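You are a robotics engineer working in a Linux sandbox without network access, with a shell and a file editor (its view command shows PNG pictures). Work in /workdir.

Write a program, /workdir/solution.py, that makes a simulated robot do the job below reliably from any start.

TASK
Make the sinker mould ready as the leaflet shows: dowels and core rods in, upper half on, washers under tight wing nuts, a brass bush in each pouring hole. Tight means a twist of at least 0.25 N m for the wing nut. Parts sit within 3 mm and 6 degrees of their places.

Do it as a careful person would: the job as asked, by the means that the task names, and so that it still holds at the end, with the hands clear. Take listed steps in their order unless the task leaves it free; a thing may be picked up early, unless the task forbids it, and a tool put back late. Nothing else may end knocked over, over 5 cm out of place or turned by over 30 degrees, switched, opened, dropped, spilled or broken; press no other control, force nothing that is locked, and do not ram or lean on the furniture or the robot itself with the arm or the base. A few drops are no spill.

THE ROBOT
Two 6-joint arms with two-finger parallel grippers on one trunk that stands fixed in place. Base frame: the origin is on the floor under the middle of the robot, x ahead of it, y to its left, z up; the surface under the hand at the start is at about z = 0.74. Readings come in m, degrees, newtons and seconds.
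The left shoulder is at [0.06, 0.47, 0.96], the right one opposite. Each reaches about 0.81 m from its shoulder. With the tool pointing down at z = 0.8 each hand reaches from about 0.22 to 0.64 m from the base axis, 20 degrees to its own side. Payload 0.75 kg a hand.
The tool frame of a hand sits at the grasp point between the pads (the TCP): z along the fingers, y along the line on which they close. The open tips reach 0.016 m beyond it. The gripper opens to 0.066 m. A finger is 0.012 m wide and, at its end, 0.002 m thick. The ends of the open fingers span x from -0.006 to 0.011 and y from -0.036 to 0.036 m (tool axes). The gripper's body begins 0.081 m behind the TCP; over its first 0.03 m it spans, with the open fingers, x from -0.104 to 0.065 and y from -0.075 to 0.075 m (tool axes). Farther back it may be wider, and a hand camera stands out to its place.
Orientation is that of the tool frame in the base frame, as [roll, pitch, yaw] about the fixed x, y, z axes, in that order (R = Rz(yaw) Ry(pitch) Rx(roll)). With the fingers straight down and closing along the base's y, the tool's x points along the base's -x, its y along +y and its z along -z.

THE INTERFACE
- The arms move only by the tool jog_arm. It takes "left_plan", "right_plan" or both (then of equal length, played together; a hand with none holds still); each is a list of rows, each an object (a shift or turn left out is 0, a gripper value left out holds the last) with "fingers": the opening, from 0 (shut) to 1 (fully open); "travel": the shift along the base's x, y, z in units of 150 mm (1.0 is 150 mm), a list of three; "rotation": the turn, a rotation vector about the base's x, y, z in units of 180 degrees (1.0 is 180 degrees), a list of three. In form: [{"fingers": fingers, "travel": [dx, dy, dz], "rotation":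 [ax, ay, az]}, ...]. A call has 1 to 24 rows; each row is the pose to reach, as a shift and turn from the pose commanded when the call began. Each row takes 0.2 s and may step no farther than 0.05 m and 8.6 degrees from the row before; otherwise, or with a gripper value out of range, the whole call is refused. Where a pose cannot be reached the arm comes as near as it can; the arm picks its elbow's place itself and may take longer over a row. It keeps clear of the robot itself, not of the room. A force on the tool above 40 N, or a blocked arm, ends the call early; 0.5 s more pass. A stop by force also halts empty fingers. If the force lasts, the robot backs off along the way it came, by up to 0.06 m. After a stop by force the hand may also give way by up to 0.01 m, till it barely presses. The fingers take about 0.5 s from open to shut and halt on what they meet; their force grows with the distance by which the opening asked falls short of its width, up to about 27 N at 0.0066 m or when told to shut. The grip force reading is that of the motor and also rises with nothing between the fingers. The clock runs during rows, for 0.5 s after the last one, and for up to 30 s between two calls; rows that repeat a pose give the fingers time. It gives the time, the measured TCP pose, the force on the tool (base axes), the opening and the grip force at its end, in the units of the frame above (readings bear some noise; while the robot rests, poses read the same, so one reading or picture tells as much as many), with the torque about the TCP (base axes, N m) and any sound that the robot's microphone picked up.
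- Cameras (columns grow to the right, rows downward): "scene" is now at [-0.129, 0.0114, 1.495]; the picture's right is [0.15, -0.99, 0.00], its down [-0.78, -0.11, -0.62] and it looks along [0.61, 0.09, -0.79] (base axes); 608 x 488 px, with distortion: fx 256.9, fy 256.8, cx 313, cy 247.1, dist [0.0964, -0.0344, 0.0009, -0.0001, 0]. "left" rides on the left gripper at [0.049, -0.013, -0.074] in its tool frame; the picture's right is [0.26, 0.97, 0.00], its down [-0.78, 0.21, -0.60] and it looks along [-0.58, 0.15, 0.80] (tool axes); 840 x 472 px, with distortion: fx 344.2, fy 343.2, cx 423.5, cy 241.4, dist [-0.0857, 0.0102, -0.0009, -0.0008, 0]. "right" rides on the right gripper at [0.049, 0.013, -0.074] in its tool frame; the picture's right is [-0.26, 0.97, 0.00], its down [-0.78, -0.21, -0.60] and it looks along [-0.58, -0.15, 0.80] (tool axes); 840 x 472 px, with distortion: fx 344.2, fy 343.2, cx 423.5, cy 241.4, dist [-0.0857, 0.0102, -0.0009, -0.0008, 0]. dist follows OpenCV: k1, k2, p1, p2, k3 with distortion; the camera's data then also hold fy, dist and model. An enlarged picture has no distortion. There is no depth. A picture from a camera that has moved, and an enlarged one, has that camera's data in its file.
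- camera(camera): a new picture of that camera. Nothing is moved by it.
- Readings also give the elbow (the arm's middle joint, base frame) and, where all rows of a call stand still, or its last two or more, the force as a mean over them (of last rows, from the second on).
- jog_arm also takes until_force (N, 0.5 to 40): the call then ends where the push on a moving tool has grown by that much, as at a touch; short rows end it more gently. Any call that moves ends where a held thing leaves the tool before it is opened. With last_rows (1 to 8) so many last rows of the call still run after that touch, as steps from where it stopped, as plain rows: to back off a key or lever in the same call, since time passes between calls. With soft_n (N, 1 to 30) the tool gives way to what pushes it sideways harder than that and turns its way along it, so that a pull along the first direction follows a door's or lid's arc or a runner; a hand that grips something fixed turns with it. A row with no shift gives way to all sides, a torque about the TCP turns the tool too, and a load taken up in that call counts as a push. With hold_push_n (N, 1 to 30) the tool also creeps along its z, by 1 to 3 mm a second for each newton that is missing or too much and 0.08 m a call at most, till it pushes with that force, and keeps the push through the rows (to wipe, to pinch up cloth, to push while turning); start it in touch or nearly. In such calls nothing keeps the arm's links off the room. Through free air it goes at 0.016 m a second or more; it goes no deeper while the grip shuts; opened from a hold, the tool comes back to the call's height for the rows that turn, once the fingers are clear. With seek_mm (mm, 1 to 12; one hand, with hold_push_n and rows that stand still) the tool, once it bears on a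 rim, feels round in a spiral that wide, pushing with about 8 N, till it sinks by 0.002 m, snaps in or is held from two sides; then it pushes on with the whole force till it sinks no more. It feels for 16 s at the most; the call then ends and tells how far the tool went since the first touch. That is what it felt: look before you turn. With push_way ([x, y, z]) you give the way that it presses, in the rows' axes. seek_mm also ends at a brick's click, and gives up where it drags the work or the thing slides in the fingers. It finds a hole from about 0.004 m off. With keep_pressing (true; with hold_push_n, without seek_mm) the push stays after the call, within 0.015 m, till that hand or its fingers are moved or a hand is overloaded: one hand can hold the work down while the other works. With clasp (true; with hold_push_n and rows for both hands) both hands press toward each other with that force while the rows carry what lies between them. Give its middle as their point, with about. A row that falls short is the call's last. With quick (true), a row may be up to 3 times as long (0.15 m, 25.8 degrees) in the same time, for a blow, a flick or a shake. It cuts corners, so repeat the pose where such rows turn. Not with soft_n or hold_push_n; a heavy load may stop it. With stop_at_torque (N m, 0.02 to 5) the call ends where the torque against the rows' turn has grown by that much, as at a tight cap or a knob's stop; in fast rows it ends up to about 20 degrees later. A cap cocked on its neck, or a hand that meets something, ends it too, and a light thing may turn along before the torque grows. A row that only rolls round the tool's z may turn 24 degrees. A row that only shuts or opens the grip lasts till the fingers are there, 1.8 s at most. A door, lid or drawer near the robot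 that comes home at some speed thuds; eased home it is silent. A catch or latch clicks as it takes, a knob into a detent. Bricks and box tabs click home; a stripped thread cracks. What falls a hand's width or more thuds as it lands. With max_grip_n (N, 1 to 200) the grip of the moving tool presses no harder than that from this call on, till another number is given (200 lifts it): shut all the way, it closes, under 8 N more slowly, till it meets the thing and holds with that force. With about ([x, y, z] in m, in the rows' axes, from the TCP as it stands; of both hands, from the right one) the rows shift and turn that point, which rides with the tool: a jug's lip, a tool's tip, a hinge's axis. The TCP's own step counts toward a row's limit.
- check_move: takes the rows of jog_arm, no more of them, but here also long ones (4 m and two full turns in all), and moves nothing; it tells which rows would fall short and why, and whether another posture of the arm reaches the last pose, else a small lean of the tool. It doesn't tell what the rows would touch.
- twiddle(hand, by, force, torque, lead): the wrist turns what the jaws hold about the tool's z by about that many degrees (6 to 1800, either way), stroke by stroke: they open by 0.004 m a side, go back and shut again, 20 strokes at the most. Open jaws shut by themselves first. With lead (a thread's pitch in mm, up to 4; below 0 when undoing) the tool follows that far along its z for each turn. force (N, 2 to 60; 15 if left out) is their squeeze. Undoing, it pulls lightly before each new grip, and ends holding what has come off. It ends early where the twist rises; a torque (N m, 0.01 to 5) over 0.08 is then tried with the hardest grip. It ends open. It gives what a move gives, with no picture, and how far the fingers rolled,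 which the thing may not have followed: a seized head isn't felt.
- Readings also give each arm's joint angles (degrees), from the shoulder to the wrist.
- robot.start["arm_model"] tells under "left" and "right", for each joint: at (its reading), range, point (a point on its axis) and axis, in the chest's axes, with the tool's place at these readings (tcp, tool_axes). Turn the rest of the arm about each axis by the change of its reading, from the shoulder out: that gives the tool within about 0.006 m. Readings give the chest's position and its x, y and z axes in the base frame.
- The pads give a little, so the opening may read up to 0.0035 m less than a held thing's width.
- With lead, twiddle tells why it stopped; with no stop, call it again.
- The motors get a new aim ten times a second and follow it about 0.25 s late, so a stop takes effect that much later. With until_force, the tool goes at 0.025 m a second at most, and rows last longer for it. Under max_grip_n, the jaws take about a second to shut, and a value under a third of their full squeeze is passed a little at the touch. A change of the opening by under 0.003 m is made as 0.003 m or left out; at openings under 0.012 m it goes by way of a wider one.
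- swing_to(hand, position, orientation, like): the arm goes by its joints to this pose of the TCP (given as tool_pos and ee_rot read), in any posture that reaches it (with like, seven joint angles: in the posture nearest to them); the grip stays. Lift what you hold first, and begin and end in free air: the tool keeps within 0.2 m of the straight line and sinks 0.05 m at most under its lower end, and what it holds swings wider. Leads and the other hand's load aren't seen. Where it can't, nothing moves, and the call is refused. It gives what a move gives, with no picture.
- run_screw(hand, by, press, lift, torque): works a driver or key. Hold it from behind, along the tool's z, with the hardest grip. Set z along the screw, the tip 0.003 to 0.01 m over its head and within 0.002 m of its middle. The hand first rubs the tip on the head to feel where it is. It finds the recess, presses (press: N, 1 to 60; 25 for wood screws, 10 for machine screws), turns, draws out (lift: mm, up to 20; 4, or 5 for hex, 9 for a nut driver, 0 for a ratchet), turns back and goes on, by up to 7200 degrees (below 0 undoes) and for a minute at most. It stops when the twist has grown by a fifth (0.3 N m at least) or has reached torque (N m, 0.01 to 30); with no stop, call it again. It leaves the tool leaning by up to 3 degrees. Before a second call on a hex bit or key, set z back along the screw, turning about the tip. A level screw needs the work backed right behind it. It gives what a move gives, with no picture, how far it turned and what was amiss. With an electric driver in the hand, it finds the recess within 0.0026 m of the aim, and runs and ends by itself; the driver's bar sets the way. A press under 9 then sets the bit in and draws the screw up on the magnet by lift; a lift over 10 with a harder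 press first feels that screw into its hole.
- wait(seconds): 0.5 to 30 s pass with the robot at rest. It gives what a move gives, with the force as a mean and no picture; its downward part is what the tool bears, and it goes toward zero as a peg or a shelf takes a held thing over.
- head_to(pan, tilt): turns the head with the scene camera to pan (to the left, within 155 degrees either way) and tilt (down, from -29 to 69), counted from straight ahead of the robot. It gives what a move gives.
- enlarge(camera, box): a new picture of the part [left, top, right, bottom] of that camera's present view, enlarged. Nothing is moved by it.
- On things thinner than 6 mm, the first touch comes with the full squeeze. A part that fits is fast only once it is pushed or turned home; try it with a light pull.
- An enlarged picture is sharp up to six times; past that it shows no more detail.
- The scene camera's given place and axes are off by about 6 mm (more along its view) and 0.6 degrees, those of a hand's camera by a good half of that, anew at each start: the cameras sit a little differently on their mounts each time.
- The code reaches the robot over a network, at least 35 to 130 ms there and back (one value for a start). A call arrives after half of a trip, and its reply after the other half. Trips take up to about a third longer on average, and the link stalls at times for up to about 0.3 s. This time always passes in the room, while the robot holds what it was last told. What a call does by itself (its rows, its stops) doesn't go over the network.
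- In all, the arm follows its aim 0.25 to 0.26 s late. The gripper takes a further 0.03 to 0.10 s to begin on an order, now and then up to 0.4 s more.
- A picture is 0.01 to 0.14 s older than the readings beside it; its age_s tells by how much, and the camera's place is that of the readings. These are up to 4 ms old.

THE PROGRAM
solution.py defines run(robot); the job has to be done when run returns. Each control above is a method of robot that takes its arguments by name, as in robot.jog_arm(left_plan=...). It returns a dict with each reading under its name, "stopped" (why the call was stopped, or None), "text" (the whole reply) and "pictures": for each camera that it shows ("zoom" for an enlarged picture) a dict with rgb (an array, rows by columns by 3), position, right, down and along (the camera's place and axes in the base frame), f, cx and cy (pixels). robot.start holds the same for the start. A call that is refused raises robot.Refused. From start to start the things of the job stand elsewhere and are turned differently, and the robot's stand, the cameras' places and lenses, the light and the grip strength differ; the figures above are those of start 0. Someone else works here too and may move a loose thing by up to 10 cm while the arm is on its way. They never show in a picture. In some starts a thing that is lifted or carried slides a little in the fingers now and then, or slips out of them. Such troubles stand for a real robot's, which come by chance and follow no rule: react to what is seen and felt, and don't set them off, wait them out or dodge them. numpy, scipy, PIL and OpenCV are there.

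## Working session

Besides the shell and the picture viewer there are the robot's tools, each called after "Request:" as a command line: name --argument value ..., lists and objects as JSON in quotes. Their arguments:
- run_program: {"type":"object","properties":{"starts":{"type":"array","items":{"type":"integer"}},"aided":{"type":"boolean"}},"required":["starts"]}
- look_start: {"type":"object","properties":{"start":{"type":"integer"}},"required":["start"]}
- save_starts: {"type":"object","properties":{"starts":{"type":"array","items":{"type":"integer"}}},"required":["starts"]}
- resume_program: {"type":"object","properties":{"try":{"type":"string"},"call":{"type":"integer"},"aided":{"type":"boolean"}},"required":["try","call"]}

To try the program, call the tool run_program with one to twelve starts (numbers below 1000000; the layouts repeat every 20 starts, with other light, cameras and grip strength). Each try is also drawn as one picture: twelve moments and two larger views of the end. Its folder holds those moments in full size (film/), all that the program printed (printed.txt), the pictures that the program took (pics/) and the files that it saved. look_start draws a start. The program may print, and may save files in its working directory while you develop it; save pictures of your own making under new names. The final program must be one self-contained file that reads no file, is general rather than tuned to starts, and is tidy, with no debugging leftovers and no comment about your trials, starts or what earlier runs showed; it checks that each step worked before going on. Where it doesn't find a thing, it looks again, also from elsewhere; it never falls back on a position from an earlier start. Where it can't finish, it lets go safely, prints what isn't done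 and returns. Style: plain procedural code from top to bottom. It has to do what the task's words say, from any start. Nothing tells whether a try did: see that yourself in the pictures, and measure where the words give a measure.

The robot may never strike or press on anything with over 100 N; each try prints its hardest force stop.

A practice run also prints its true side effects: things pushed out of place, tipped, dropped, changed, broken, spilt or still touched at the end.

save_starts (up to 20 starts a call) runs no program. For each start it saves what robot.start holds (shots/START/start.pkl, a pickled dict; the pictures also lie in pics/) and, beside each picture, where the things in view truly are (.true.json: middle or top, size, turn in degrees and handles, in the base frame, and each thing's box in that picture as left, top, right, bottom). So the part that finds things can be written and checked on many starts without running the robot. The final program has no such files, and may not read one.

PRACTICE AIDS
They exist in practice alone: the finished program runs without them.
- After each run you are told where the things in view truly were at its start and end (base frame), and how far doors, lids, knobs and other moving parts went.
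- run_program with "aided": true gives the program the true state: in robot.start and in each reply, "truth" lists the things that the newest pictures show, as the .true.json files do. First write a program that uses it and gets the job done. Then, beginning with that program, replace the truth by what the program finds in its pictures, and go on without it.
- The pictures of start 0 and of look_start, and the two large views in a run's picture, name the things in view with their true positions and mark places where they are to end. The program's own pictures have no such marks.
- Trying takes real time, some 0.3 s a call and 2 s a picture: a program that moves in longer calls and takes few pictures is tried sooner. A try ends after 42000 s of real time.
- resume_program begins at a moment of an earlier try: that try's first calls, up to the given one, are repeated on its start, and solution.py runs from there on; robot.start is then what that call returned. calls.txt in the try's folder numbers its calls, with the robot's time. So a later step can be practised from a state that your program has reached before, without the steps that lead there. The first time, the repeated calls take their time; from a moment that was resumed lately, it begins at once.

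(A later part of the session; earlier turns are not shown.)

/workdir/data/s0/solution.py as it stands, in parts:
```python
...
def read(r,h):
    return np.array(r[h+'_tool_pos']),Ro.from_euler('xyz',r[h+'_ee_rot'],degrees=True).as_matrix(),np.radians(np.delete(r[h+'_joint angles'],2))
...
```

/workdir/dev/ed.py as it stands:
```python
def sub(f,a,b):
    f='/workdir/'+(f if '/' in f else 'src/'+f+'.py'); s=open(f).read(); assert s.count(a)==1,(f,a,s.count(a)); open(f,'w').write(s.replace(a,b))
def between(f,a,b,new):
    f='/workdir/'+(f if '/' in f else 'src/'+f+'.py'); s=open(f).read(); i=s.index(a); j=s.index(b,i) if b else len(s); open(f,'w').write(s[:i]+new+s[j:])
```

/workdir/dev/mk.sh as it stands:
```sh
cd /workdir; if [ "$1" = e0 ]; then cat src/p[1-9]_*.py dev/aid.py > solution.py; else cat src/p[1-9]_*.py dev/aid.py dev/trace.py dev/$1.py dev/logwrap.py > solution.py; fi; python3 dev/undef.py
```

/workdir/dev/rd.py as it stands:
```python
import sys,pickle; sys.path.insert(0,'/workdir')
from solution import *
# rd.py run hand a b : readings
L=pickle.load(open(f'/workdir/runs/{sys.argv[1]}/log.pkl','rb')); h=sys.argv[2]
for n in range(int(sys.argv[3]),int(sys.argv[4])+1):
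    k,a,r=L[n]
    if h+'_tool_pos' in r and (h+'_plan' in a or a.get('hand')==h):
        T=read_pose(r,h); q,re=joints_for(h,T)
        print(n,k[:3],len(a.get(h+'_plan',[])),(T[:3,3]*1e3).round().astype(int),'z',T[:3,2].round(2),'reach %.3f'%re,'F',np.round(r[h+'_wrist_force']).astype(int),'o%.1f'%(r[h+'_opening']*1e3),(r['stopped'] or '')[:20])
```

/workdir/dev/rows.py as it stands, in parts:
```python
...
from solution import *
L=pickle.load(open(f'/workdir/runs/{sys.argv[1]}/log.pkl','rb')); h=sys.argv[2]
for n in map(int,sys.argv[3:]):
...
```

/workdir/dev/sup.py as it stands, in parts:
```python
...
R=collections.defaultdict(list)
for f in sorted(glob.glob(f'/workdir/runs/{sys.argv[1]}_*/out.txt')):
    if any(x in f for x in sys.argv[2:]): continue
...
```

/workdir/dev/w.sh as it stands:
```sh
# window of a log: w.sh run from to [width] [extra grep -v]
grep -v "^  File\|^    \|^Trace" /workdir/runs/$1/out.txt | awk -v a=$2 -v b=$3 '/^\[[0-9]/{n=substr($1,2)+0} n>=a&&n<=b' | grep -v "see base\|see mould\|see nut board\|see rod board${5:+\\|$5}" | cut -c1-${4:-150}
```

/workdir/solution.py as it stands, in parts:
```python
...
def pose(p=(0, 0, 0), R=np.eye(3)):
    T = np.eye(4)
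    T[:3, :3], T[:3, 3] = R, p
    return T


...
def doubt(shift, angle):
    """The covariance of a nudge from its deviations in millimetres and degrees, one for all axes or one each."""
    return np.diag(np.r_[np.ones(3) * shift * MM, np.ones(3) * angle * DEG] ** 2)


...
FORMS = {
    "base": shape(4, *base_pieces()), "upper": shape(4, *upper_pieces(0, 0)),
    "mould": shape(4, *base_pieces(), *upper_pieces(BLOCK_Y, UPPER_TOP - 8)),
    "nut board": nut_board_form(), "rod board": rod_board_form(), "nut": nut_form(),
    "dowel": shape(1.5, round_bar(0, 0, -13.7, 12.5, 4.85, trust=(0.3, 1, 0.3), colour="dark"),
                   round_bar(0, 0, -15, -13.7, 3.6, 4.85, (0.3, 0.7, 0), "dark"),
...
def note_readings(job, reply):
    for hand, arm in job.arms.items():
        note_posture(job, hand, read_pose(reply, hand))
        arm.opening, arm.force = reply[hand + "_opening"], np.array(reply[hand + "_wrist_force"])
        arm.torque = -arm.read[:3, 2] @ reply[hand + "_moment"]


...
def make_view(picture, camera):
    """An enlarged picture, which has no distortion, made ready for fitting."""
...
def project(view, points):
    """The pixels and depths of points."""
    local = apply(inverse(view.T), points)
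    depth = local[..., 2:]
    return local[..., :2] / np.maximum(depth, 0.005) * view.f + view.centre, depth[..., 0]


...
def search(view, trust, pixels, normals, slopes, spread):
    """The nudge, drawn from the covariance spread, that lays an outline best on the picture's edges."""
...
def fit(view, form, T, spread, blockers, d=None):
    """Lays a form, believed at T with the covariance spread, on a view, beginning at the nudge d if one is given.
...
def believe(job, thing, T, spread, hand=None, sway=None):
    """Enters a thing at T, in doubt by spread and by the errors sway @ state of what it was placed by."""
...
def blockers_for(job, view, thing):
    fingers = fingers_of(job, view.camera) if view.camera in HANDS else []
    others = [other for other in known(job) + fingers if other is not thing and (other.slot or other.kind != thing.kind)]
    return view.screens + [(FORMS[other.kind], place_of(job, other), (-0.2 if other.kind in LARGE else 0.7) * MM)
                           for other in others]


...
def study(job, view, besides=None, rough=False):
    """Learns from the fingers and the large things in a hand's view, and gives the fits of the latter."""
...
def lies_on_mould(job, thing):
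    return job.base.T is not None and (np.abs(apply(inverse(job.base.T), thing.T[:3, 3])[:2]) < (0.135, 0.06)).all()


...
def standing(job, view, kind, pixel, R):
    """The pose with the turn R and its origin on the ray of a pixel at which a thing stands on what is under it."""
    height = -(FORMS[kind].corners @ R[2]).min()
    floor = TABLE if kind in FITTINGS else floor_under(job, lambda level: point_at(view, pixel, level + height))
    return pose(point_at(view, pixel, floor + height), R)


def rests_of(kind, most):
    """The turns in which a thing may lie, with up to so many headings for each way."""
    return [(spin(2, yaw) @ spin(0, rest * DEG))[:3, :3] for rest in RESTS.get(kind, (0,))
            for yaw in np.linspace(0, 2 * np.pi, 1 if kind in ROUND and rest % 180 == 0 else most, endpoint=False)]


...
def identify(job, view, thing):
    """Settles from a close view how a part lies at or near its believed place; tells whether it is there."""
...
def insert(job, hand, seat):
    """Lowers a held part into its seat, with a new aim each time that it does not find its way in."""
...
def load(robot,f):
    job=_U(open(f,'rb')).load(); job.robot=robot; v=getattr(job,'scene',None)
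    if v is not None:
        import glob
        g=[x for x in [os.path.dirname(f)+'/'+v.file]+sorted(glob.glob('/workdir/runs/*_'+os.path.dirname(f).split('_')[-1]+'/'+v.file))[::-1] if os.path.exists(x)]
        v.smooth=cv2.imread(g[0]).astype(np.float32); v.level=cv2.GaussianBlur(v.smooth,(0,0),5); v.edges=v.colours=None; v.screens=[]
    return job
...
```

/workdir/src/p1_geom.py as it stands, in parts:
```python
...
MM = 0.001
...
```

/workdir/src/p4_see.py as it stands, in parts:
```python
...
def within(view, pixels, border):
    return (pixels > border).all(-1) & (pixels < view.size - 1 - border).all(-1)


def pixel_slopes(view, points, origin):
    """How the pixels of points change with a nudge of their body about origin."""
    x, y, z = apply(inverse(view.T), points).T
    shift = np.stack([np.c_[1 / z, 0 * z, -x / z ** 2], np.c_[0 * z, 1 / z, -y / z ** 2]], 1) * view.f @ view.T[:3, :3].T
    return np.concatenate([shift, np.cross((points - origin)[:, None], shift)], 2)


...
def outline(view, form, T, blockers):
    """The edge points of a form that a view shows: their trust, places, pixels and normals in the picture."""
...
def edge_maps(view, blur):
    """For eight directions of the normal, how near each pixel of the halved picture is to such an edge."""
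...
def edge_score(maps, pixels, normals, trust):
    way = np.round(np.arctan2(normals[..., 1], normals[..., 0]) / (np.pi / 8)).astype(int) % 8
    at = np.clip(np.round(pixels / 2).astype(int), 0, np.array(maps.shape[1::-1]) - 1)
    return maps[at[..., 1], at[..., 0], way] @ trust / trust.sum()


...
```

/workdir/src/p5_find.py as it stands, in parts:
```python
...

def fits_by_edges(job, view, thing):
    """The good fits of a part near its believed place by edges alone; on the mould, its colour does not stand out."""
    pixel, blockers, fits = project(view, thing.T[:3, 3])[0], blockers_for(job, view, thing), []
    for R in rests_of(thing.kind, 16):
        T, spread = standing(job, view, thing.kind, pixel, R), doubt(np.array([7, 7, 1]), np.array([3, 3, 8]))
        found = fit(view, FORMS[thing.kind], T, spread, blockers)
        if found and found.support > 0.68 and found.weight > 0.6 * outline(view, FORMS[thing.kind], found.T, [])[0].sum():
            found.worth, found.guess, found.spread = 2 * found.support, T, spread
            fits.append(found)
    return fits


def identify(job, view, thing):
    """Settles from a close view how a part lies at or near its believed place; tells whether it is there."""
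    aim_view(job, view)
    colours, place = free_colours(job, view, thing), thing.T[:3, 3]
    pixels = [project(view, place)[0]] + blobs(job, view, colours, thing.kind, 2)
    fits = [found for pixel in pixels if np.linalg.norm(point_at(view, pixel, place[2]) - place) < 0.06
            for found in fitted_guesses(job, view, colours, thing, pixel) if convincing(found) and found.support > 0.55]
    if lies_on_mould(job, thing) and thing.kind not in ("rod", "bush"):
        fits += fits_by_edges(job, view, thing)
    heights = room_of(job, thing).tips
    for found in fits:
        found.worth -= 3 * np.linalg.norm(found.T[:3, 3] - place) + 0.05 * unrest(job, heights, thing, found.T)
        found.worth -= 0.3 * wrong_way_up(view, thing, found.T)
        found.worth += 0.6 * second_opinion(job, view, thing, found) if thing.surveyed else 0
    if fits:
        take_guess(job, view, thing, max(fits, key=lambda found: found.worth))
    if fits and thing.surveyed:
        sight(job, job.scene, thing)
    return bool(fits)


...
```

```bash
cd /workdir && bash dev/w.sh 037_start122 850 1000 190 "jaws" | head -90
```

```text
[850]   on stud 1.9 yaw 63 (53) tilt 0
[850] SEATED nut#14 [-0.2, 0.2, 1.9] 0.2
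[854]   see nut  0.74 w185 [0.1, 0.5, 0.1, 0.3, 1.1, -0.6] tilt 92
[864]   see nut  NOT SEEN [0.0, 0.0, 0.0, 0.0, 0.0, 0.0] tilt 91
[866] inspect nut#13 True [344.5, -274.1, 747.9] [18.8, -2.6, 0.1] tilt 92
[866] PICK nut#13 [363.3, -276.7, 748.0] up [-0.24, 0.97, -0.03] right grip 21 cost 39.3/7.5
[868]   see nut  0.75 w173 [-1.0, 0.0, 1.9, 3.9, 0.6, 1.7] tilt 89
[871]   see nut  0.78 w109 [-0.1, -0.4, -0.0, -1.3, 0.5, 0.4] tilt 90
[873]   see nut  0.73 w141 [-0.2, -0.2, -0.0, 1.4, 0.2, -0.3] tilt 89
[881]   see nut held 0.74 w83 [1.0, 0.1, 0.5, 0.5, -1.5, -2.2] tilt 90
[881] SET DOWN [327.3, 41.5, 800.5] [0.1 0.5 0.9] q [ 44.  60.  59.  63.  75. 153.]
[884]   see nut held 0.70 w78 [0.1, -0.2, -0.0, 1.3, -0.4, 1.5] tilt 28
[894]   see nut  NOT SEEN [0.0, 0.0, 0.0, 0.0, 0.0, 0.0] tilt 0
[898] inspect nut#13 True [331.1, 37.1, 798.0] [1.8, -2.0, 0.0] tilt 2
[898] PICK nut#13 [332.9, 35.1, 798.0] up [-0.03, -0.0, 1.0] left grip 0 cost 0.9/0.1
[900]   see nut  0.76 w193 [-0.1, -0.1, 0.2, -0.5, -0.4, -0.2] tilt 1
[902]   see nut  0.71 w184 [-0.1, -0.0, 0.3, 1.6, -0.8, 0.4] tilt 3
[912]   see nut held 0.76 w174 [-0.2, 0.1, -0.2, 1.8, 0.4, 0.4] tilt 4
[912] INSERT [-106.0, 18.0, 62.0]
[915]   see nut held 0.75 w163 [0.1, 0.0, 0.0, 0.2, 0.6, -0.1] tilt 1
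[920]   see nut held 0.76 w162 [-0.0, -0.0, -0.1, 0.0, 0.0, -0.1] tilt 0
[920]   misfit [[0.6, -0.0, 11.5]] F [  6.  -10.3   0.7]
[923]   misfit [[-0.7, 0.1, 9.7]] F [  5.7 -11.1   0. ]
[926]   misfit [[-0.0, -0.2, 11.5]] F [ 5.6 -9.8  2.1]
[927]   misfit [[-0.2, -0.3, 7.8]] F [  8.7 -14.8   4.1]
[928]   misfit [[-0.2, -1.3, 6.5]] F [  5.6 -12.2   3.9]
[929]   misfit [[0.1, -1.4, 6.3]] F [  6.  -10.3   6.2]
[929]   misfit [[0.1, -1.4, 6.3]] F [  6.  -10.3   6.2]
!! the nut is not on its stud
[934] CLEAR
[949] discover scene ['nut#13']
[949] SURVEY doubts []
[953] discover right ['nut#13']
[953] !inspect nut#13 False [331.5, -17.3, 798.0] None 
[957] discover right ['nut#13']
[959] discover right ['nut#13']
[961] discover right ['nut#13']
[963] discover right ['nut#13']
[965] discover right ['nut#13']
[968] discover left ['nut#13']
[970] discover left ['nut#13']
[972] discover left ['nut#13']
[974] discover left ['nut#13']
[976] discover left ['nut#13']
[978] discover left ['nut#13']
[980] discover left ['nut#13']
[982] discover left ['nut#13']
[985] discover right ['nut#13']
[987] discover right ['nut#13']
[989] discover right ['nut#13']
[992] discover right ['nut#13']
[994] discover right ['nut#13']
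!! no nut is to be had
[994] CLEAR
```

```bash
cd /workdir && cat dev/m.py; ls runs/037_start116/v7[6-9]*.jpg runs/037_start116/v80*.jpg runs/037_start122/v9[2-5]*.jpg; python3 dev/rd.py 037_start116 left 775 786;python3 dev/rd.py 037_start116 right 775 786; python3 dev/rd.py 037_start122 left 924 935
```

```text
import sys,cv2,numpy as np
# m.py run cols scale n1 n2 ... (n or n:x0,y0,x1,y1)
run,cols,sc=sys.argv[1],int(sys.argv[2]),float(sys.argv[3]); ims=[]
for a in sys.argv[4:]:
    n,*b=a.split(':'); r=run
    if '/' in n: r,n=n.split('/')
    im=cv2.imread(f'/workdir/runs/{r}/v{n}.jpg')
    if b: x0,y0,x1,y1=map(int,b[0].split(',')); im=im[y0:y1,x0:x1]
    im=cv2.resize(im,None,fx=sc,fy=sc,interpolation=cv2.INTER_AREA if sc<1 else cv2.INTER_CUBIC); cv2.putText(im,n,(4,16),0,.5,(0,255,255)); ims.append(im)
h=max(i.shape[0] for i in ims); w=max(i.shape[1] for i in ims); W=np.zeros((h*((len(ims)+cols-1)//cols),w*cols,3),np.uint8)
for k,i in enumerate(ims): W[(k//cols)*h:(k//cols)*h+i.shape[0],(k%cols)*w:(k%cols)*w+i.shape[1]]=i
cv2.imwrite('/workdir/m.png',W)
runs/037_start116/v76.jpg
runs/037_start116/v763.jpg
runs/037_start116/v766.jpg
runs/037_start116/v771.jpg
runs/037_start116/v785.jpg
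runs/037_start116/v799.jpg
runs/037_start116/v801.jpg
runs/037_start116/v803.jpg
runs/037_start116/v805.jpg
runs/037_start116/v807.jpg
runs/037_start122/v920.jpg
runs/037_start122/v934.jpg
runs/037_start122/v949.jpg
runs/037_start122/v951.jpg
runs/037_start122/v953.jpg
runs/037_start122/v955.jpg
runs/037_start122/v957.jpg
runs/037_start122/v959.jpg
775 swi 0 [407 -68 826] z [ 0.   -0.04 -1.  ] reach 0.541 F [-5 -5 -3] o14.8 
776 swi 0 [407 -68 824] z [ 0.01 -0.04 -1.  ] reach 0.540 F [7 9 0] o14.8 
777 swi 0 [408 -67 823] z [ 0.01 -0.04 -1.  ] reach 0.540 F [6 6 1] o14.8 
778 swi 0 [408 -67 820] z [ 0.01 -0.03 -1.  ] reach 0.539 F [ 7 10  6] o14.8 
779 swi 0 [408 -67 820] z [ 0.02 -0.02 -1.  ] reach 0.536 F [ 7 10  7] o14.8 
780 swi 0 [409 -66 819] z [ 0.04 -0.   -1.  ] reach 0.533 F [10 11  8] o14.8 
781 jog 21 [411 -73 818] z [ 0.03 -0.02 -1.  ] reach 0.532 F [ 2 -1 11] o14.0 
782 jog 19 [409 -69 818] z [ 0.03 -0.01 -1.  ] reach 0.532 F [2 2 2] o14.0 
783 jog 1 [409 -69 818] z [ 0.03 -0.01 -1.  ] reach 0.532 F [ 0 -2  1] o58.0 
784 swi 0 [409 -70 817] z [ 0.03 -0.01 -1.  ] reach 0.532 F [-4 -4 -2] o58.0 
786 jog 10 [408 -72 906] z [ 0.03 -0.02 -1.  ] reach 0.547 F [ 1  0 -7] o58.0 
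924 swi 0 [336  -4 828] z [-0.07  0.06 -1.  ] reach 0.570 F [-6  8 -2] o14.7 
925 swi 0 [336  -3 824] z [-0.07  0.06 -1.  ] reach 0.568 F [  6 -12   0] o14.7 
926 swi 0 [336  -3 822] z [-0.07  0.06 -1.  ] reach 0.567 F [  6 -10   2] o14.7 
927 swi 0 [335  -3 818] z [-0.06  0.05 -1.  ] reach 0.566 F [  9 -15   4] o14.7 
928 swi 0 [335  -4 817] z [-0.06  0.05 -1.  ] reach 0.565 F [  6 -12   4] o14.4 
929 swi 0 [336  -4 817] z [-0.06  0.05 -1.  ] reach 0.565 F [  6 -10   6] o14.1 
930 jog 21 [337  -3 817] z [-0.05  0.04 -1.  ] reach 0.563 F [-3  5  1] o14.1 
931 jog 19 [339  -2 817] z [-0.05  0.04 -1.  ] reach 0.563 F [ 3 -4  3] o14.1 
932 jog 1 [338  -2 815] z [-0.05  0.04 -1.  ] reach 0.562 F [  6 -10   0] o58.2 
933 swi 0 [338  -2 815] z [-0.05  0.04 -1.  ] reach 0.562 F [ 0 -3 -1] o58.2 
935 jog 11 [339  -1 904] z [-0.05  0.04 -1.  ] reach 0.577 F [ 0  0 -6] o58.2 
```

```bash
cd /workdir && python3 dev/m.py 037_start116 3 0.62 771 785 801 037_start122/920 037_start122/934 037_start122/951
```

```text
(no output)
```

View /workdir/m.png

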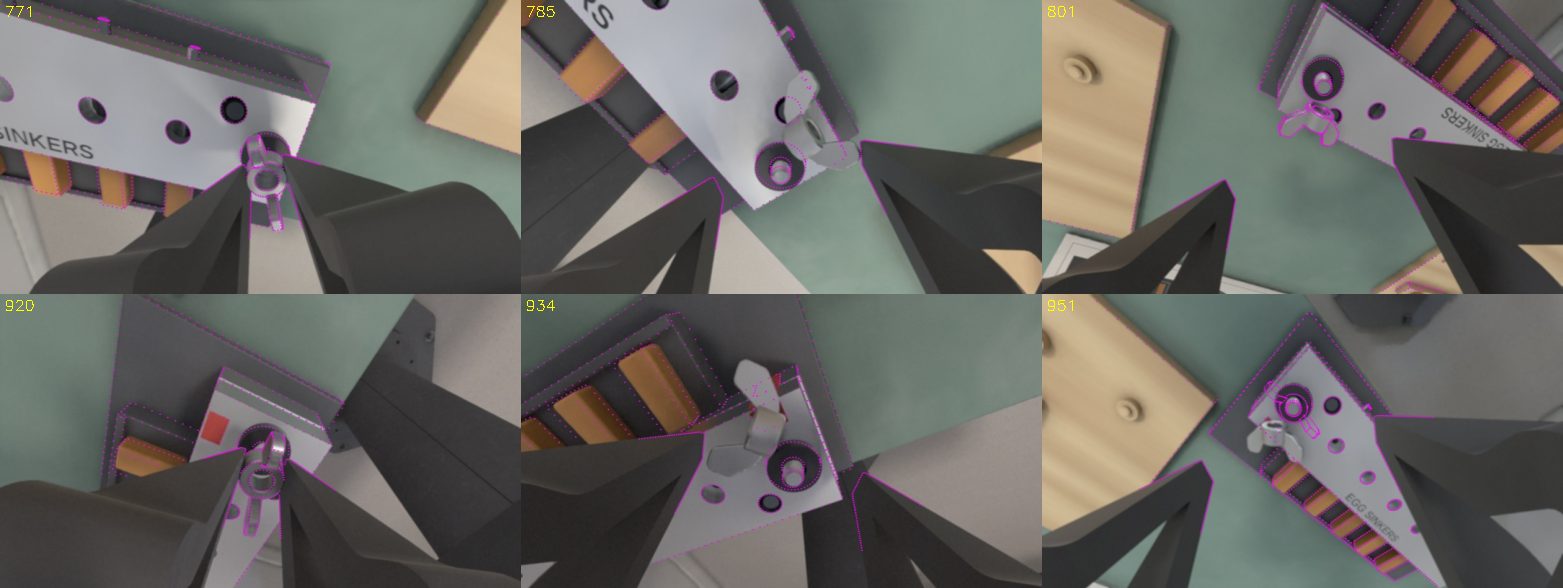

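```bash
cd /workdir && cat > dev/ns.py <<'E'
import sys,glob,re,pickle; sys.path.insert(0,'/workdir')
from solution import *
for d in sorted(sum([glob.glob(f'/workdir/runs/{r}_start*') for r in sys.argv[1:]],[])):
    try: lines=open(d+'/out.txt').read().split('\n'); L=pickle.load(open(d+'/log.pkl','rb'))
    except Exception: continue
    for i,l in enumerate(lines):
        if 'INSERT' in l and '62.0]' in l:
            seq=[];res=''
            for m in lines[i+1:]:
                if 'misfit' in m:
                    n=int(m[1:m.index(']')]); v=eval(re.search(r'misfit (\[\[.*?\]\])',m).group(1))[0]; F=re.search(r'F \[(.*)\]',m).group(1).split()
                    if not seq or seq[-1][0]!=n: seq.append((n,v,float(F[2])))
                elif 'on stud' in m or '!!' in m: res=m[:32]; break
            if not seq: continue
            n=seq[-1][0]; h='left' if L[n][1].get('hand')=='left' else 'right'
            print(d[14:],' '.join(f'({v[0]},{v[1]},{v[2]}|{F:.0f})' for _,v,F in seq[-4:]),'o',[round(L[k][2][h+'_opening']*1e3,1) for k in range(n-3,n+3) if h+'_opening' in L[k][2]],res)
E
python3 dev/ns.py 033 034 037
```

```text
033_start107 (0.4,-1.5,12.0|-2) o [16.6, 16.6, 16.6, 16.6, 16.6] !! out of the left hand's reach
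033_start107 (-0.8,-0.3,8.6|-2) (0.5,0.4,11.1|0) (1.1,0.4,9.9|6) (1.4,0.3,9.8|7) o [14.0, 14.0, 14.0, 14.0, 13.9, 13.9] [1005]   on stud 8.1 yaw 142 (16
033_start107 (-0.0,-0.4,10.1|-1) (-0.5,-0.8,9.3|0) (-0.4,-1.0,9.2|9) o [15.0, 15.0, 15.0, 14.8, 13.8] [1163]   on stud 8.1 yaw 164 (14
033_start112 (1.8,1.0,12.2|0) (0.3,-0.1,11.0|1) (-0.2,1.0,8.4|6) (-0.0,1.1,8.3|9) o [14.8, 14.8, 14.0, 14.0, 13.9, 14.0] [639]   on stud 6.5 yaw -129 (-1
033_start112 (0.5,-0.3,12.0|2) (-0.3,0.2,9.9|1) (-0.2,0.6,9.1|9) (-0.1,0.5,9.0|11) o [14.8, 14.8, 14.8, 14.8, 13.8, 13.8] [799]   on stud 8.4 yaw 170 (147
034_start101 (1.1,-0.2,12.3|2) (0.1,-0.3,10.4|1) (0.4,0.2,8.8|7) (0.5,0.1,8.8|8) o [14.7, 14.7, 14.5, 14.5, 13.9, 13.9] [860]   on stud 8.1 yaw -175 (17
034_start101 (0.4,0.1,10.9|2) (0.5,0.1,8.4|1) (1.3,0.1,6.1|7) (1.4,0.2,6.0|8) o [14.7, 13.9, 13.9, 13.9, 13.9, 14.1] [996]   on stud 8.1 yaw 99 (-103
034_start106 (0.4,0.8,11.6|1) (-0.3,0.1,10.7|1) (-0.1,-0.5,8.3|7) (-0.0,-0.4,8.2|9) o [14.8, 14.8, 14.6, 14.8, 14.0, 14.0] [613]   on stud 7.2 yaw 56 (-101
034_start106 (1.5,-1.1,10.5|0) (-0.4,0.1,11.8|0) (-0.1,0.5,8.6|6) (-0.0,0.4,8.6|7) o [14.8, 14.8, 14.8, 14.8, 14.8, 14.0] [805]   on stud 5.7 yaw 178 (159
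034_start110 (0.7,0.5,11.4|1) (-0.1,-0.2,10.6|0) (-0.2,-0.2,8.2|6) (-0.0,-0.1,8.0|10) o [14.8, 14.8, 14.8, 14.8, 13.6, 13.6] [826]   on stud 8.8 yaw 99 (-104
034_start110 (0.2,0.0,10.7|1) (-0.2,0.1,7.9|6) (-0.0,0.0,7.9|9) (0.2,-0.2,7.7|12) o [14.8, 14.8, 14.8, 14.8, 13.6, 14.0] [981]   on stud 8.7 yaw 170 (148
034_start111 (-0.5,-1.2,9.2|1) (-0.5,0.5,9.9|0) (-0.6,0.0,15.2|10) (-0.0,0.2,14.4|13) o [3.5, 2.9, 2.9, 3.2, 2.9, 2.9] [769]   on stud 7.7 yaw 64 (-117
034_start111 (-0.0,0.3,11.0|1) (-0.1,0.4,7.8|7) (-0.0,0.4,7.7|9) (0.0,0.4,7.7|12) o [14.2, 14.2, 14.2, 14.2, 14.2, 14.2] [984]   on stud 7.0 yaw -10 (146
034_start113 (0.1,0.2,11.6|1) (0.5,-0.7,7.9|5) (0.6,-0.6,7.8|9) (0.8,-0.5,7.6|12) o [15.0, 14.0, 14.0, 14.0, 14.0, 14.0] [1042]   on stud 9.1 yaw 80 (-12
034_start113 (-1.4,-0.2,8.7|2) (0.4,0.3,10.8|2) (0.7,0.0,10.4|9) (1.7,-0.8,10.2|11) o [15.0, 15.0, 15.0, 15.0, 14.7, 14.0] [1178]   on stud 8.3 yaw -5 (153
034_start114 (0.1,-0.4,10.7|1) (0.2,-1.0,7.7|5) (0.3,-0.9,7.6|11) (0.6,-0.6,7.4|13) o [14.9, 13.9, 13.9, 13.9, 13.9, 13.9] [623]   on stud 8.6 yaw 53 (-108
034_start115 (0.2,-0.4,11.0|-0) (0.6,0.1,8.5|1) (0.7,0.3,7.8|8) (0.7,0.2,7.7|10) o [14.8, 14.8, 14.8, 14.8, 15.0, 15.0] [558]   on stud 8.3 yaw 88 (-98)
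034_start115 (0.7,-1.9,10.6|1) (-0.1,-0.1,11.4|1) (-0.7,-0.4,8.2|7) (-0.5,-0.4,8.2|10) o [14.8, 14.8, 15.0, 15.0, 14.8, 14.8] [689]   on stud 6.9 yaw 147 (145
037_start116 (1.5,-0.3,12.3|0) (-0.4,-0.2,11.1|0) (-0.6,-1.5,9.3|5) (-0.5,-1.6,9.3|8) o [14.8, 14.8, 14.8, 14.8, 14.8, 14.8] [647]   on stud 7.7 yaw -17 (162
037_start116 (0.3,0.3,11.7|1) (0.6,0.7,9.2|6) (1.6,1.3,8.4|7) (2.5,2.1,7.6|8) o [14.8, 14.8, 14.8, 14.8, 14.0, 14.0] !! the nut is not on its stud
037_start116 (0.2,0.2,11.5|1) (0.6,0.3,9.6|1) (0.8,0.5,8.3|8) (0.9,0.6,8.2|10) o [14.8, 15.6, 13.8, 13.8, 13.8, 13.8] [1072]   on stud 8.3 yaw -85 (-1
037_start117 (0.0,0.0,10.9|1) (0.3,-0.6,7.8|7) (0.5,-0.4,7.8|11) (1.0,-0.1,7.0|12) o [15.0, 15.0, 15.0, 15.2, 15.0, 14.1] [595]   on stud 7.9 yaw 100 (-10
037_start117 (0.5,-0.3,10.5|1) (-0.4,-0.5,8.3|8) (-0.3,-0.7,8.0|12) (-0.1,-1.3,6.7|14) o [15.0, 15.2, 15.0, 15.4, 14.1, 14.1] [736]   on stud 7.9 yaw 168 (145
037_start119 (0.2,-0.3,10.6|0) (0.0,0.2,8.0|5) (0.2,0.3,7.9|10) (0.1,0.3,7.8|12) o [14.8, 15.0, 14.8, 14.8, 14.0] [598]   on stud 6.9 yaw -81 (-10
037_start119 (-0.2,-0.3,11.3|1) (0.1,-0.4,7.6|6) (0.3,-0.5,7.6|7) (0.3,-0.5,7.5|9) o [14.8, 14.8, 14.8, 14.8, 14.8, 14.8] [734]   on stud 7.2 yaw -25 (155
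037_start122 (-0.4,-0.0,10.8|0) (-0.1,-1.0,8.4|5) (0.1,-1.1,8.3|11) (-0.1,-1.4,7.0|14) o [15.0, 14.1, 14.1, 14.4, 14.1, 14.1] [773]   on stud 8.0 yaw 137 (158
037_start122 (-0.0,-0.2,11.5|2) (-0.2,-0.3,7.8|4) (-0.2,-1.3,6.5|4) (0.1,-1.4,6.3|6) o [14.7, 14.7, 14.4, 14.1, 14.1, 14.1] !! the nut is not on its stud
037_start123 (0.5,0.2,11.3|1) (-0.1,-0.4,8.5|2) (0.0,-0.2,7.4|7) (0.2,-0.3,7.3|10) o [14.9, 14.9, 14.9, 14.9, 14.9, 14.9] [661]   on stud 8.1 yaw -13 (163
037_start123 (0.1,-0.1,11.3|-0) (1.3,-0.4,8.6|1) (1.5,0.0,7.9|6) (1.7,0.2,7.7|10) o [14.9, 14.2, 13.9, 13.9, 13.9, 13.9] [792]   on stud 8.2 yaw -85 (-10
037_start124 (0.1,0.3,11.1|1) (-0.0,0.2,8.0|6) (0.1,0.4,7.9|8) (0.4,0.6,7.7|12) o [14.1, 13.9, 13.9, 13.9, 13.9] [667]   on stud 9.0 yaw -90 (-11
037_start124 (-0.3,0.6,11.4|1) (0.4,0.4,9.6|3) (0.8,0.2,9.1|7) (0.8,-0.0,9.2|7) o [14.1, 14.1, 13.9, 13.9, 13.9, 14.1] [812]   on stud 7.7 yaw 124 (128
037_start125 (-0.1,-0.0,11.0|1) (0.8,-0.6,8.3|5) (0.8,-0.7,8.3|9) (1.1,-0.8,8.0|11) o [15.0, 15.0, 15.0, 15.0, 14.0, 14.0] [584]   on stud 6.5 yaw 178 (155
037_start125 (0.4,-0.1,12.2|1) (0.5,0.4,7.9|6) (0.6,0.6,7.9|7) (0.7,0.6,7.8|9) o [15.0, 15.0, 15.0, 15.0, 14.9] [742]   on stud 6.4 yaw 80 (-107
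```

```bash
cd /workdir && cat dev/bench_make.py; cat dev/e12.py; cat dev/logwrap.py; ls runs/037_start116/c[78]*.pkl runs/037_start122/c[89]*.pkl; ls runs/037_start116/pics | sed -n '1,6p'; du -sh runs/037_start116
```

```text
import sys,os,re; sys.path.insert(0,'/workdir/dev')
from cal import *
from solution import _P
def pic(f):
    p=json.load(open(f)); p['rgb']=cv2.imread(f[:-4]+'png')[...,::-1].copy(); return p
def which(job,p):
    o=[]
    for h in HANDS:
        v=make_view(p,h); v.T=tool_of(job,h)@nudge(job.arms[h].mount,job.error[MOUNT[h]]); s=0
        for g in fingers_of(job,h):
            tr,pt,px,nr=outline(v,FORMS[g.kind],place_of(job,g),[]); s+=tr@nearest_edges(v,px,nr,1.2)[1]/tr.sum()
        o.append((s,h))
    return max(o)[1]
for d in sys.argv[1:]:
    name=d.split('start')[-1]; out=f'/workdir/bench/{name}'; os.makedirs(out,exist_ok=True); os.chdir(out); d='/workdir/'+d
    job=new_job(Pics(d)); job.arms['left'].opening=job.arms['right'].opening=.066
    def trav(job,hand,*a):
        job.arms[hand].read=camera_pose(json.load(open(job.robot.f[0])))@inverse(job.arms[hand].mount)
    S.travel=trav
    survey(job); calibrate(job); n=0
    files=sorted([f for f in job.robot.f if 'zoom' in f],key=lambda f:int(f.split('/')[-1].split('_')[0])); cnt=0
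    for l in open(d+'/out.txt'):
        if 'PICK' in l or 'DRAG' in l: break
        cnt+=('inspect' in l)+('!inspect' in l)
    for f in files[:cnt]:
        p=pic(f)
        if p['position'][2]>1.3: break
        h=which(job,p); v=make_view(p,h); study(job,v); at=apply(tool_of(job,h),.075*EZ)
        c=sorted([t for t in loose(job) if np.linalg.norm(t.T[:3,3]-at)<.025],key=lambda t:np.linalg.norm(t.T[:3,3]-at))
        if not c or c[0].kind=='upper': continue
        job.case=(f,h,job.things.index(c[0])); save(job,f'k{n}'); n+=1
    print(name,n,[(job.error[MOUNT[h]]*U6).round(1)[:3] for h in HANDS],flush=True)
def seek_try(job,hand,seat,force,width):
    th=job.arms[hand].held; t0=[e[2]['time'] for e in job.robot._log if 'time' in e[2]][-1]
    r=job.robot.jog_arm(**{hand+'_plan':[{}]*2},hold_push_n=force,seek_mm=width,push_way=[0,0,-1]); note_readings(job,r)
    P(job,'SEEK',force,width,round(r['time']-t0,1),'s',r['stopped'],[k+': '+str(r[k])[:150] for k in r if k not in job.robot.start and k not in('stopped','text','truth')]); misfit(job,th,seat)
    job.arms[hand].way=np.zeros(6); creep(job,hand,tool_of(job,hand)); check_both(job,hand); misfit(job,th,seat)
def run(robot):
    if robot.start['time']<400:
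        job=load(robot,'/workdir/runs/034_start115/c120.pkl'); kind='bush'; seat=SEATS['dowel'][0]@pose(3.4*MM*EZ); entry=7.6; low=-2
        offs=[(1,0),(0,1),(-1.2,0),(0,-1.2),(2,0),(0,2),(-1.5,-1.5),(1.5,-1.5)]
    else:
        job=load(robot,'/workdir/runs/034_start111/c431.pkl'); kind='upper'; seat=SEATS['upper'][0]; offs=[]
    route=plan_route(job,kind,[job.base.T@seat]); move=min((best_move(job,t,route) for t in loose(job,kind)),key=lambda m:m.cost)
    hand=pick_up(job,move,route); i,turned=best_place(job,hand,route); seat=seat@turned; th=move.thing; extra=np.zeros(3); entry=ENTRY[kind]
    travel(job, hand, lifted(job, hand, job.base.T @ seat @ inverse(th.T), (entry + 25) * MM)); check_both(job, hand)
    glide(job, hand, raised(job.base.T @ seat, (entry + 6) * MM) @ inverse(th.T), 6 * MM)
    if kind=='upper': offs=[(0,0),(1.2,0),(0,1.2),(-1.2,0),(0,-1.2),(0,0)]
    for k,o in enumerate(offs):
        aim=pose(np.r_[o,0]*MM)@seat; P(job,'OFFSET',o)
        line_up(job,hand,aim,extra); hold_over(job,hand,pose(extra)@aim,entry-1); misfit(job,th,seat)
        seek_try(job,hand,seat,(10,6)[k%2],(3,4)[k//2%2])
        if kind=='upper' and misfit(job,th,seat)[:,2].mean()>4*MM: seek_try(job,hand,seat,10,3)
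        if kind=='upper' and misfit(job,th,seat)[:,2].mean()>4*MM: seek_try(job,hand,seat,10,3)
        h=misfit(job,th,seat)[:,2].mean()/MM
        for z in np.arange(h+4,entry+9,5): hold_over(job,hand,seat,z)

class _Logged:
    def __init__(s, robot):
        s._r = robot; s.start = robot.start; s.Refused = robot.Refused; s._log = []; s._n = 0
        s._add('start', {}, robot.start)
    def _add(s, n, k, r):
        d = {a: b for a, b in r.items() if a != 'pictures'}
        d['pictures'] = {c: {a: b for a, b in p.items() if a != 'rgb'} for c, p in r.get('pictures', {}).items()}
        s._log.append((n, k, d))
    def note(s, **k): s._log.append(('note', k, {}))
    def __getattr__(s, n):
        def f(**k):
            r = getattr(s._r, n)(**k); s._n += 1; s._add(n, k, r); return r
        return f
_run = run
def run(robot):
    import pickle, sys, traceback, contextlib
    w = _Logged(robot)
    with open('out.txt', 'w', buffering=1) as f, contextlib.redirect_stdout(f):
        try: _run(w)
        except Exception: traceback.print_exc(file=f)
        finally: pickle.dump(w._log, open('log.pkl', 'wb'))
runs/037_start116/c723.pkl
runs/037_start116/c74.pkl
runs/037_start116/c749.pkl
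runs/037_start116/c784.pkl
runs/037_start116/c785.pkl
runs/037_start116/c788.pkl
runs/037_start116/c877.pkl
runs/037_start116/c880.pkl
runs/037_start122/c850.pkl
runs/037_start122/c866.pkl
runs/037_start122/c89.pkl
runs/037_start122/c898.pkl
runs/037_start122/c933.pkl
runs/037_start122/c934.pkl
runs/037_start122/c938.pkl
runs/037_start122/c994.pkl
runs/037_start122/c997.pkl
000_left.json
000_left.png
000_right.json
000_right.png
000_scene.json
000_scene.png
228M	runs/037_start116
```

```bash
cd /workdir && ls runs/037_start116/pics | grep -E '^(79|80)[0-9]_' | tr '\n' ' '; cat > dev/at.py <<'E'
import sys,glob,json,re,os,pickle,time; sys.path.insert(0,'/workdir')
import solution as S
from solution import *
def pic(f):
    p=json.load(open(f)); p['rgb']=cv2.imread(f[:-4]+'png')[...,::-1].copy(); return p
LOGS={}
def log(run):
    if run not in LOGS: LOGS[run]=pickle.load(open(f'/workdir/runs/{run}/log.pkl','rb'))
    return LOGS[run]
def picfile(run,n):
    L=log(run); want=L[n][2]['pictures']['zoom']['position']; k=sum(1 for e in L[:n+1] if 'zoom' in e[2].get('pictures',{}))
    return sorted(glob.glob(f'/workdir/runs/{run}/pics/*_zoom.json'),key=lambda f:int(f.split('/')[-1].split('_')[0]))[k-1]
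def view_at(job,run,n,besides=None):
    L=log(run); h=L[n][1]['camera']; note_readings(job,next(e[2] for e in L[n::-1] if 'left_tool_pos' in e[2]))
    v=make_view(pic(picfile(run,n)),h)
    if h!='scene': study(job,v,besides)
    return v
def state(run,ck): return load(None,f'/workdir/runs/{run}/c{ck}.pkl')
E
cat > /tmp/t.py <<'E'
import sys; sys.path.insert(0,'/workdir/dev')
from at import *
fg=S.fitted_guesses; got=[]
def fitted_guesses(*a): r=fg(*a); got.extend(r); return r
S.fitted_guesses=fitted_guesses
run='037_start116'; job=state(run,877); th=job.things[14]
for n in (801,803):
    th.T=None; v=view_at(job,run,n); print(picfile(run,n))
    believe(job,th,pose([.4238,-.0574,.7947]),doubt(5,5)); th.surveyed=False
    print(lies_on_mould(job,th)); got.clear(); t=time.time(); r=identify(job,v,th); print(r,time.time()-t)
    for f in sorted(got,key=lambda f:-f.worth)[:4]: print('  ',np.round(f.T[:3,3]*1e3),f.T[:3,2],f's{f.support:.2f} m{f.match:.2f} g{f.ground:.2f} w{f.worth:.2f}')
    pixel, blockers= project(v, th.T[:3, 3])[0], blockers_for(job, v, th); o=[]
    for R in rests_of('nut', 16):
        T, spread = standing(job, v, 'nut', pixel, R), doubt(np.array([7, 7, 1]), np.array([3, 3, 8]))
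        f = fit(v, FORMS['nut'], T, spread, blockers)
        if f: o.append((f.support,f.weight,T[2,3],f.T[:3,3]*1e3,f.T[:3,2]))
    for x in sorted(o,key=lambda x:-x[0])[:4]: print(x)
E
bash dev/mk.sh e0; python3 /tmp/t.py
```

```text
791_zoom.json 791_zoom.png 801_zoom.json 801_zoom.png 803_zoom.json 803_zoom.png 805_zoom.json 805_zoom.png /workdir/runs/037_start116/pics/854_zoom.json
True
False 4.743001461029053
   [426. -68. 791.] [-0.04  0.05 -1.  ] s0.28 m0.53 g0.96 w0.90
   [424. -71. 793.] [-0.28  0.13 -0.95] s0.30 m0.48 g0.98 w0.82
(np.float64(0.6575205811452173), np.float64(177.3642248607215), np.float64(0.795833508375039), array([422.65, -56.91, 795.94]), array([0.99, 0.11, 0.02]))
(np.float64(0.6309044406208517), np.float64(187.35967112508467), np.float64(0.795833508375039), array([422.67, -56.87, 795.82]), array([ 0.99,  0.13, -0.01]))
(np.float64(0.42332061643485214), np.float64(171.25359272675686), np.float64(0.7975), array([411.6 , -78.07, 796.69]), array([ 0.02, -0.02, -1.  ]))
(np.float64(0.4233189044494687), np.float64(171.25359272675684), np.float64(0.7975), array([411.6 , -78.07, 796.69]), array([ 0.02, -0.02, -1.  ]))
/workdir/runs/037_start116/pics/856_zoom.json
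True
False 4.08471417427063
(np.float64(0.6052297337128776), np.float64(159.36099874692388), np.float64(0.795833508375039), array([422.42, -56.07, 795.77]), array([ 1.  ,  0.09, -0.  ]))
(np.float64(0.554720711151749), np.float64(165.5690222758226), np.float64(0.795833508375039), array([421.7 , -55.54, 794.74]), array([ 0.99,  0.16, -0.04]))
(np.float64(0.4836643174482823), np.float64(192.99221592560107), np.float64(0.798), array([429.5 , -56.95, 798.06]), array([ 0.01, -0.01,  1.  ]))
(np.float64(0.4836642894866553), np.float64(192.99221592560104), np.float64(0.798), array([429.5 , -56.95, 798.06]), array([ 0.01, -0.01,  1.  ]))
```

```bash
cd /workdir && python3 - <<'E'
import sys; sys.path.insert(0,'dev')
from ed import *
between('p5_find','def fits_by_edges','def identify','''def guesses_by_edges(job, view, kind, point):
    """The poses within some centimetres of a point in which a part's outline lies best on the edges of a view."""
    maps, found = edge_maps(view, 4), []
    shifts = np.array(list(product(np.arange(-12, 13, 3) * MM, repeat=2)))
    for pixel, R in product(project(view, point + np.c_[shifts[::2], 0 * shifts[::2, 0]] * 2.5)[0], rests_of(kind, 24)):
        T = standing(job, view, kind, pixel, R)
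        trust, points, pixels, normals = outline(view, FORMS[kind], T, [])
        if trust.sum() > 20 and within(view, pixel, 40):
            moves = pixel_slopes(view, points, T[:3, 3])[..., :2]
            scores = edge_score(maps, pixels + np.tensordot(shifts, moves, (1, 2)), normals, trust)
            found.append((scores.max(), pose([*shifts[scores.argmax()], 0]) @ T))
    return [T for _, T in sorted(found, key=lambda guess: -guess[0])[:40]]


def fits_by_edges(job, view, thing):
    """The good fits of a part near its believed place by edges alone; on the mould, its colour does not stand out."""
    form, blockers, fits = FORMS[thing.kind], blockers_for(job, view, thing), []
    for T in guesses_by_edges(job, view, thing.kind, thing.T[:3, 3]):
        spread = doubt(np.array([2, 2, 1.5]), np.array([4, 4, 8]))
        found = fit(view, form, T, spread, blockers)
        if found and found.support > (0.56 if thing.kind == "nut" else 0.7) and found.weight > 0.6 * outline(view, form, found.T, [])[0].sum():
            found.worth, found.guess, found.spread = 2 * found.support, T, spread
            fits.append(found)
    return fits


''')
sub('p5_find','''    for pixel, R in product(project(view, point + np.c_[shifts[::2], 0 * shifts[::2, 0]] * 2.5)[0], rests_of(kind, 24)):''','''    spots = point + np.array(list(product((-0.024, 0, 0.024), (-0.024, 0, 0.024), [0])))
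    for pixel, R in product(project(view, spots)[0], rests_of(kind, 24)):''')
E
cat > /tmp/t.py <<'E'
import sys; sys.path.insert(0,'/workdir/dev')
from at import *
for run,ck,i,ns,ps in (('037_start116',877,14,(801,803,805,807),([.4238,-.0574,.7947],[.4005,-.0649,.798])),('037_start122',994,13,(951,953,955,957),([.3315,-.0173,.798],[.33,.02,.798]))):
  job=state(run,ck); th=job.things[i]
  for n in ns:
    th.T=None; v=view_at(job,run,n)
    for p in ps:
        believe(job,th,pose(p),doubt(5,5)); th.surveyed=False; t=time.time()
        G=guesses_by_edges(job,v,'nut',th.T[:3,3]); t1=time.time()-t; bl=blockers_for(job,v,th); o=[]
        for k,T in enumerate(G):
            f=fit(v,FORMS['nut'],T,doubt(np.array([2, 2, 1.5]), np.array([4, 4, 8])),bl)
            if f: o.append((round(f.support,2),k,round(f.weight/outline(v,FORMS['nut'],f.T,[])[0].sum(),1),(f.T[:3,3]*1e3).round().tolist(),f.T[2,2].round(1)))
        print(n,'%.1f %.1f'%(t1,time.time()-t),str(sorted(o)[::-1][:4]).replace('np.float64',''))
E
bash dev/mk.sh e0; python3 /tmp/t.py
```

```text
801 1.0 1.9 [((0.45), 39, (0.2), [401.0, -71.0, 760.0], (1.0)), ((0.45), 34, (0.9), [392.0, -73.0, 796.0], (-0.0)), ((0.43), 38, (1.0), [408.0, -67.0, 797.0], (-0.0)), ((0.43), 27, (0.9), [406.0, -71.0, 795.0], (0.0))]
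801 0.9 2.2 [((0.55), 28, (0.1), [421.0, -71.0, 760.0], (-1.0)), ((0.55), 27, (0.1), [421.0, -71.0, 760.0], (-1.0)), ((0.54), 21, (0.2), [418.0, -73.0, 760.0], (1.0)), ((0.54), 20, (0.2), [418.0, -73.0, 760.0], (1.0))]
803 1.0 2.1 [((0.6), 15, (0.3), [425.0, -56.0, 759.0], (-1.0)), ((0.6), 14, (0.3), [425.0, -56.0, 759.0], (-1.0)), ((0.6), 1, (0.3), [424.0, -56.0, 759.0], (-1.0)), ((0.6), 0, (0.3), [424.0, -56.0, 759.0], (-1.0))]
803 0.9 2.3 [((0.58), 2, (0.5), [367.0, -34.0, 797.0], (0.3)), ((0.54), 14, (0.7), [427.0, -62.0, 759.0], (-0.1)), ((0.54), 9, (0.5), [367.0, -33.0, 795.0], (0.2)), ((0.52), 27, (0.4), [365.0, -30.0, 797.0], (0.1))]
805 1.0 2.0 [((0.77), 19, (0.1), [388.0, -71.0, 760.0], (-1.0)), ((0.77), 18, (0.1), [388.0, -71.0, 760.0], (-1.0)), ((0.65), 30, (1.0), [423.0, -56.0, 795.0], (0.0)), ((0.53), 26, (0.1), [392.0, -74.0, 760.0], (1.0))]
805 0.9 2.3 [((0.46), 26, (1.0), [406.0, -75.0, 797.0], (-0.0)), ((0.45), 35, (1.0), [395.0, -74.0, 795.0], (0.0)), ((0.45), 13, (0.9), [394.0, -75.0, 796.0], (0.0)), ((0.42), 39, (0.8), [404.0, -66.0, 797.0], (-1.0))]
807 1.0 2.2 [((0.85), 30, (0.1), [423.0, -70.0, 757.0], (-0.0)), ((0.85), 26, (0.1), [412.0, -72.0, 759.0], (-1.0)), ((0.85), 25, (0.1), [412.0, -72.0, 759.0], (-1.0)), ((0.85), 0, (0.2), [420.0, -70.0, 758.0], (-0.0))]
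807 0.9 2.3 [((0.54), 7, (0.9), [408.0, -66.0, 797.0], (0.0)), ((0.54), 6, (0.9), [408.0, -66.0, 797.0], (0.0)), ((0.51), 4, (0.8), [398.0, -62.0, 797.0], (1.0)), ((0.51), 3, (0.8), [398.0, -62.0, 797.0], (1.0))]
951 1.0 2.4 [((0.62), 0, (1.0), [356.0, -11.0, 795.0], (0.0)), ((0.61), 4, (1.0), [355.0, -11.0, 795.0], (0.0)), ((0.5), 22, (0.9), [347.0, -18.0, 797.0], (-1.0)), ((0.5), 21, (0.9), [347.0, -18.0, 797.0], (-1.0))]
951 0.9 2.2 [((0.62), 14, (1.0), [356.0, -11.0, 795.0], (0.1)), ((0.61), 17, (1.0), [356.0, -11.0, 795.0], (0.1)), ((0.49), 27, (1.0), [357.0, 0.0, 795.0], (0.1)), ((0.44), 5, (1.0), [367.0, 36.0, 796.0], (-1.0))]
953 1.0 2.5 [((0.58), 29, (1.0), [355.0, -12.0, 794.0], (0.0)), ((0.5), 5, (1.1), [295.0, 19.0, 794.0], (0.1)), ((0.47), 25, (1.0), [366.0, -4.0, 800.0], (0.1)), ((0.47), 13, (1.1), [305.0, 6.0, 797.0], (1.0))]
953 0.7 2.1 [((0.59), 1, (1.0), [292.0, 24.0, 796.0], (0.1)), ((0.58), 35, (1.0), [354.0, -11.0, 795.0], (-0.0)), ((0.49), 38, (1.0), [305.0, 6.0, 797.0], (1.0)), ((0.49), 37, (1.0), [305.0, 6.0, 797.0], (1.0))]
955 1.0 2.4 [((0.63), 0, (1.0), [355.0, -11.0, 795.0], (0.0)), ((0.62), 25, (1.0), [355.0, -11.0, 795.0], (0.0)), ((0.5), 35, (0.9), [347.0, -15.0, 798.0], (-1.0)), ((0.5), 34, (0.9), [347.0, -15.0, 798.0], (-1.0))]
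955 0.9 2.3 [((0.63), 20, (1.0), [356.0, -11.0, 795.0], (0.0)), ((0.62), 19, (1.0), [356.0, -11.0, 795.0], (0.0)), ((0.49), 37, (0.9), [358.0, 0.0, 796.0], (0.1)), ((0.45), 2, (1.0), [364.0, 51.0, 798.0], (0.3))]
957 0.3 0.3 []
957 0.2 0.2 []
```

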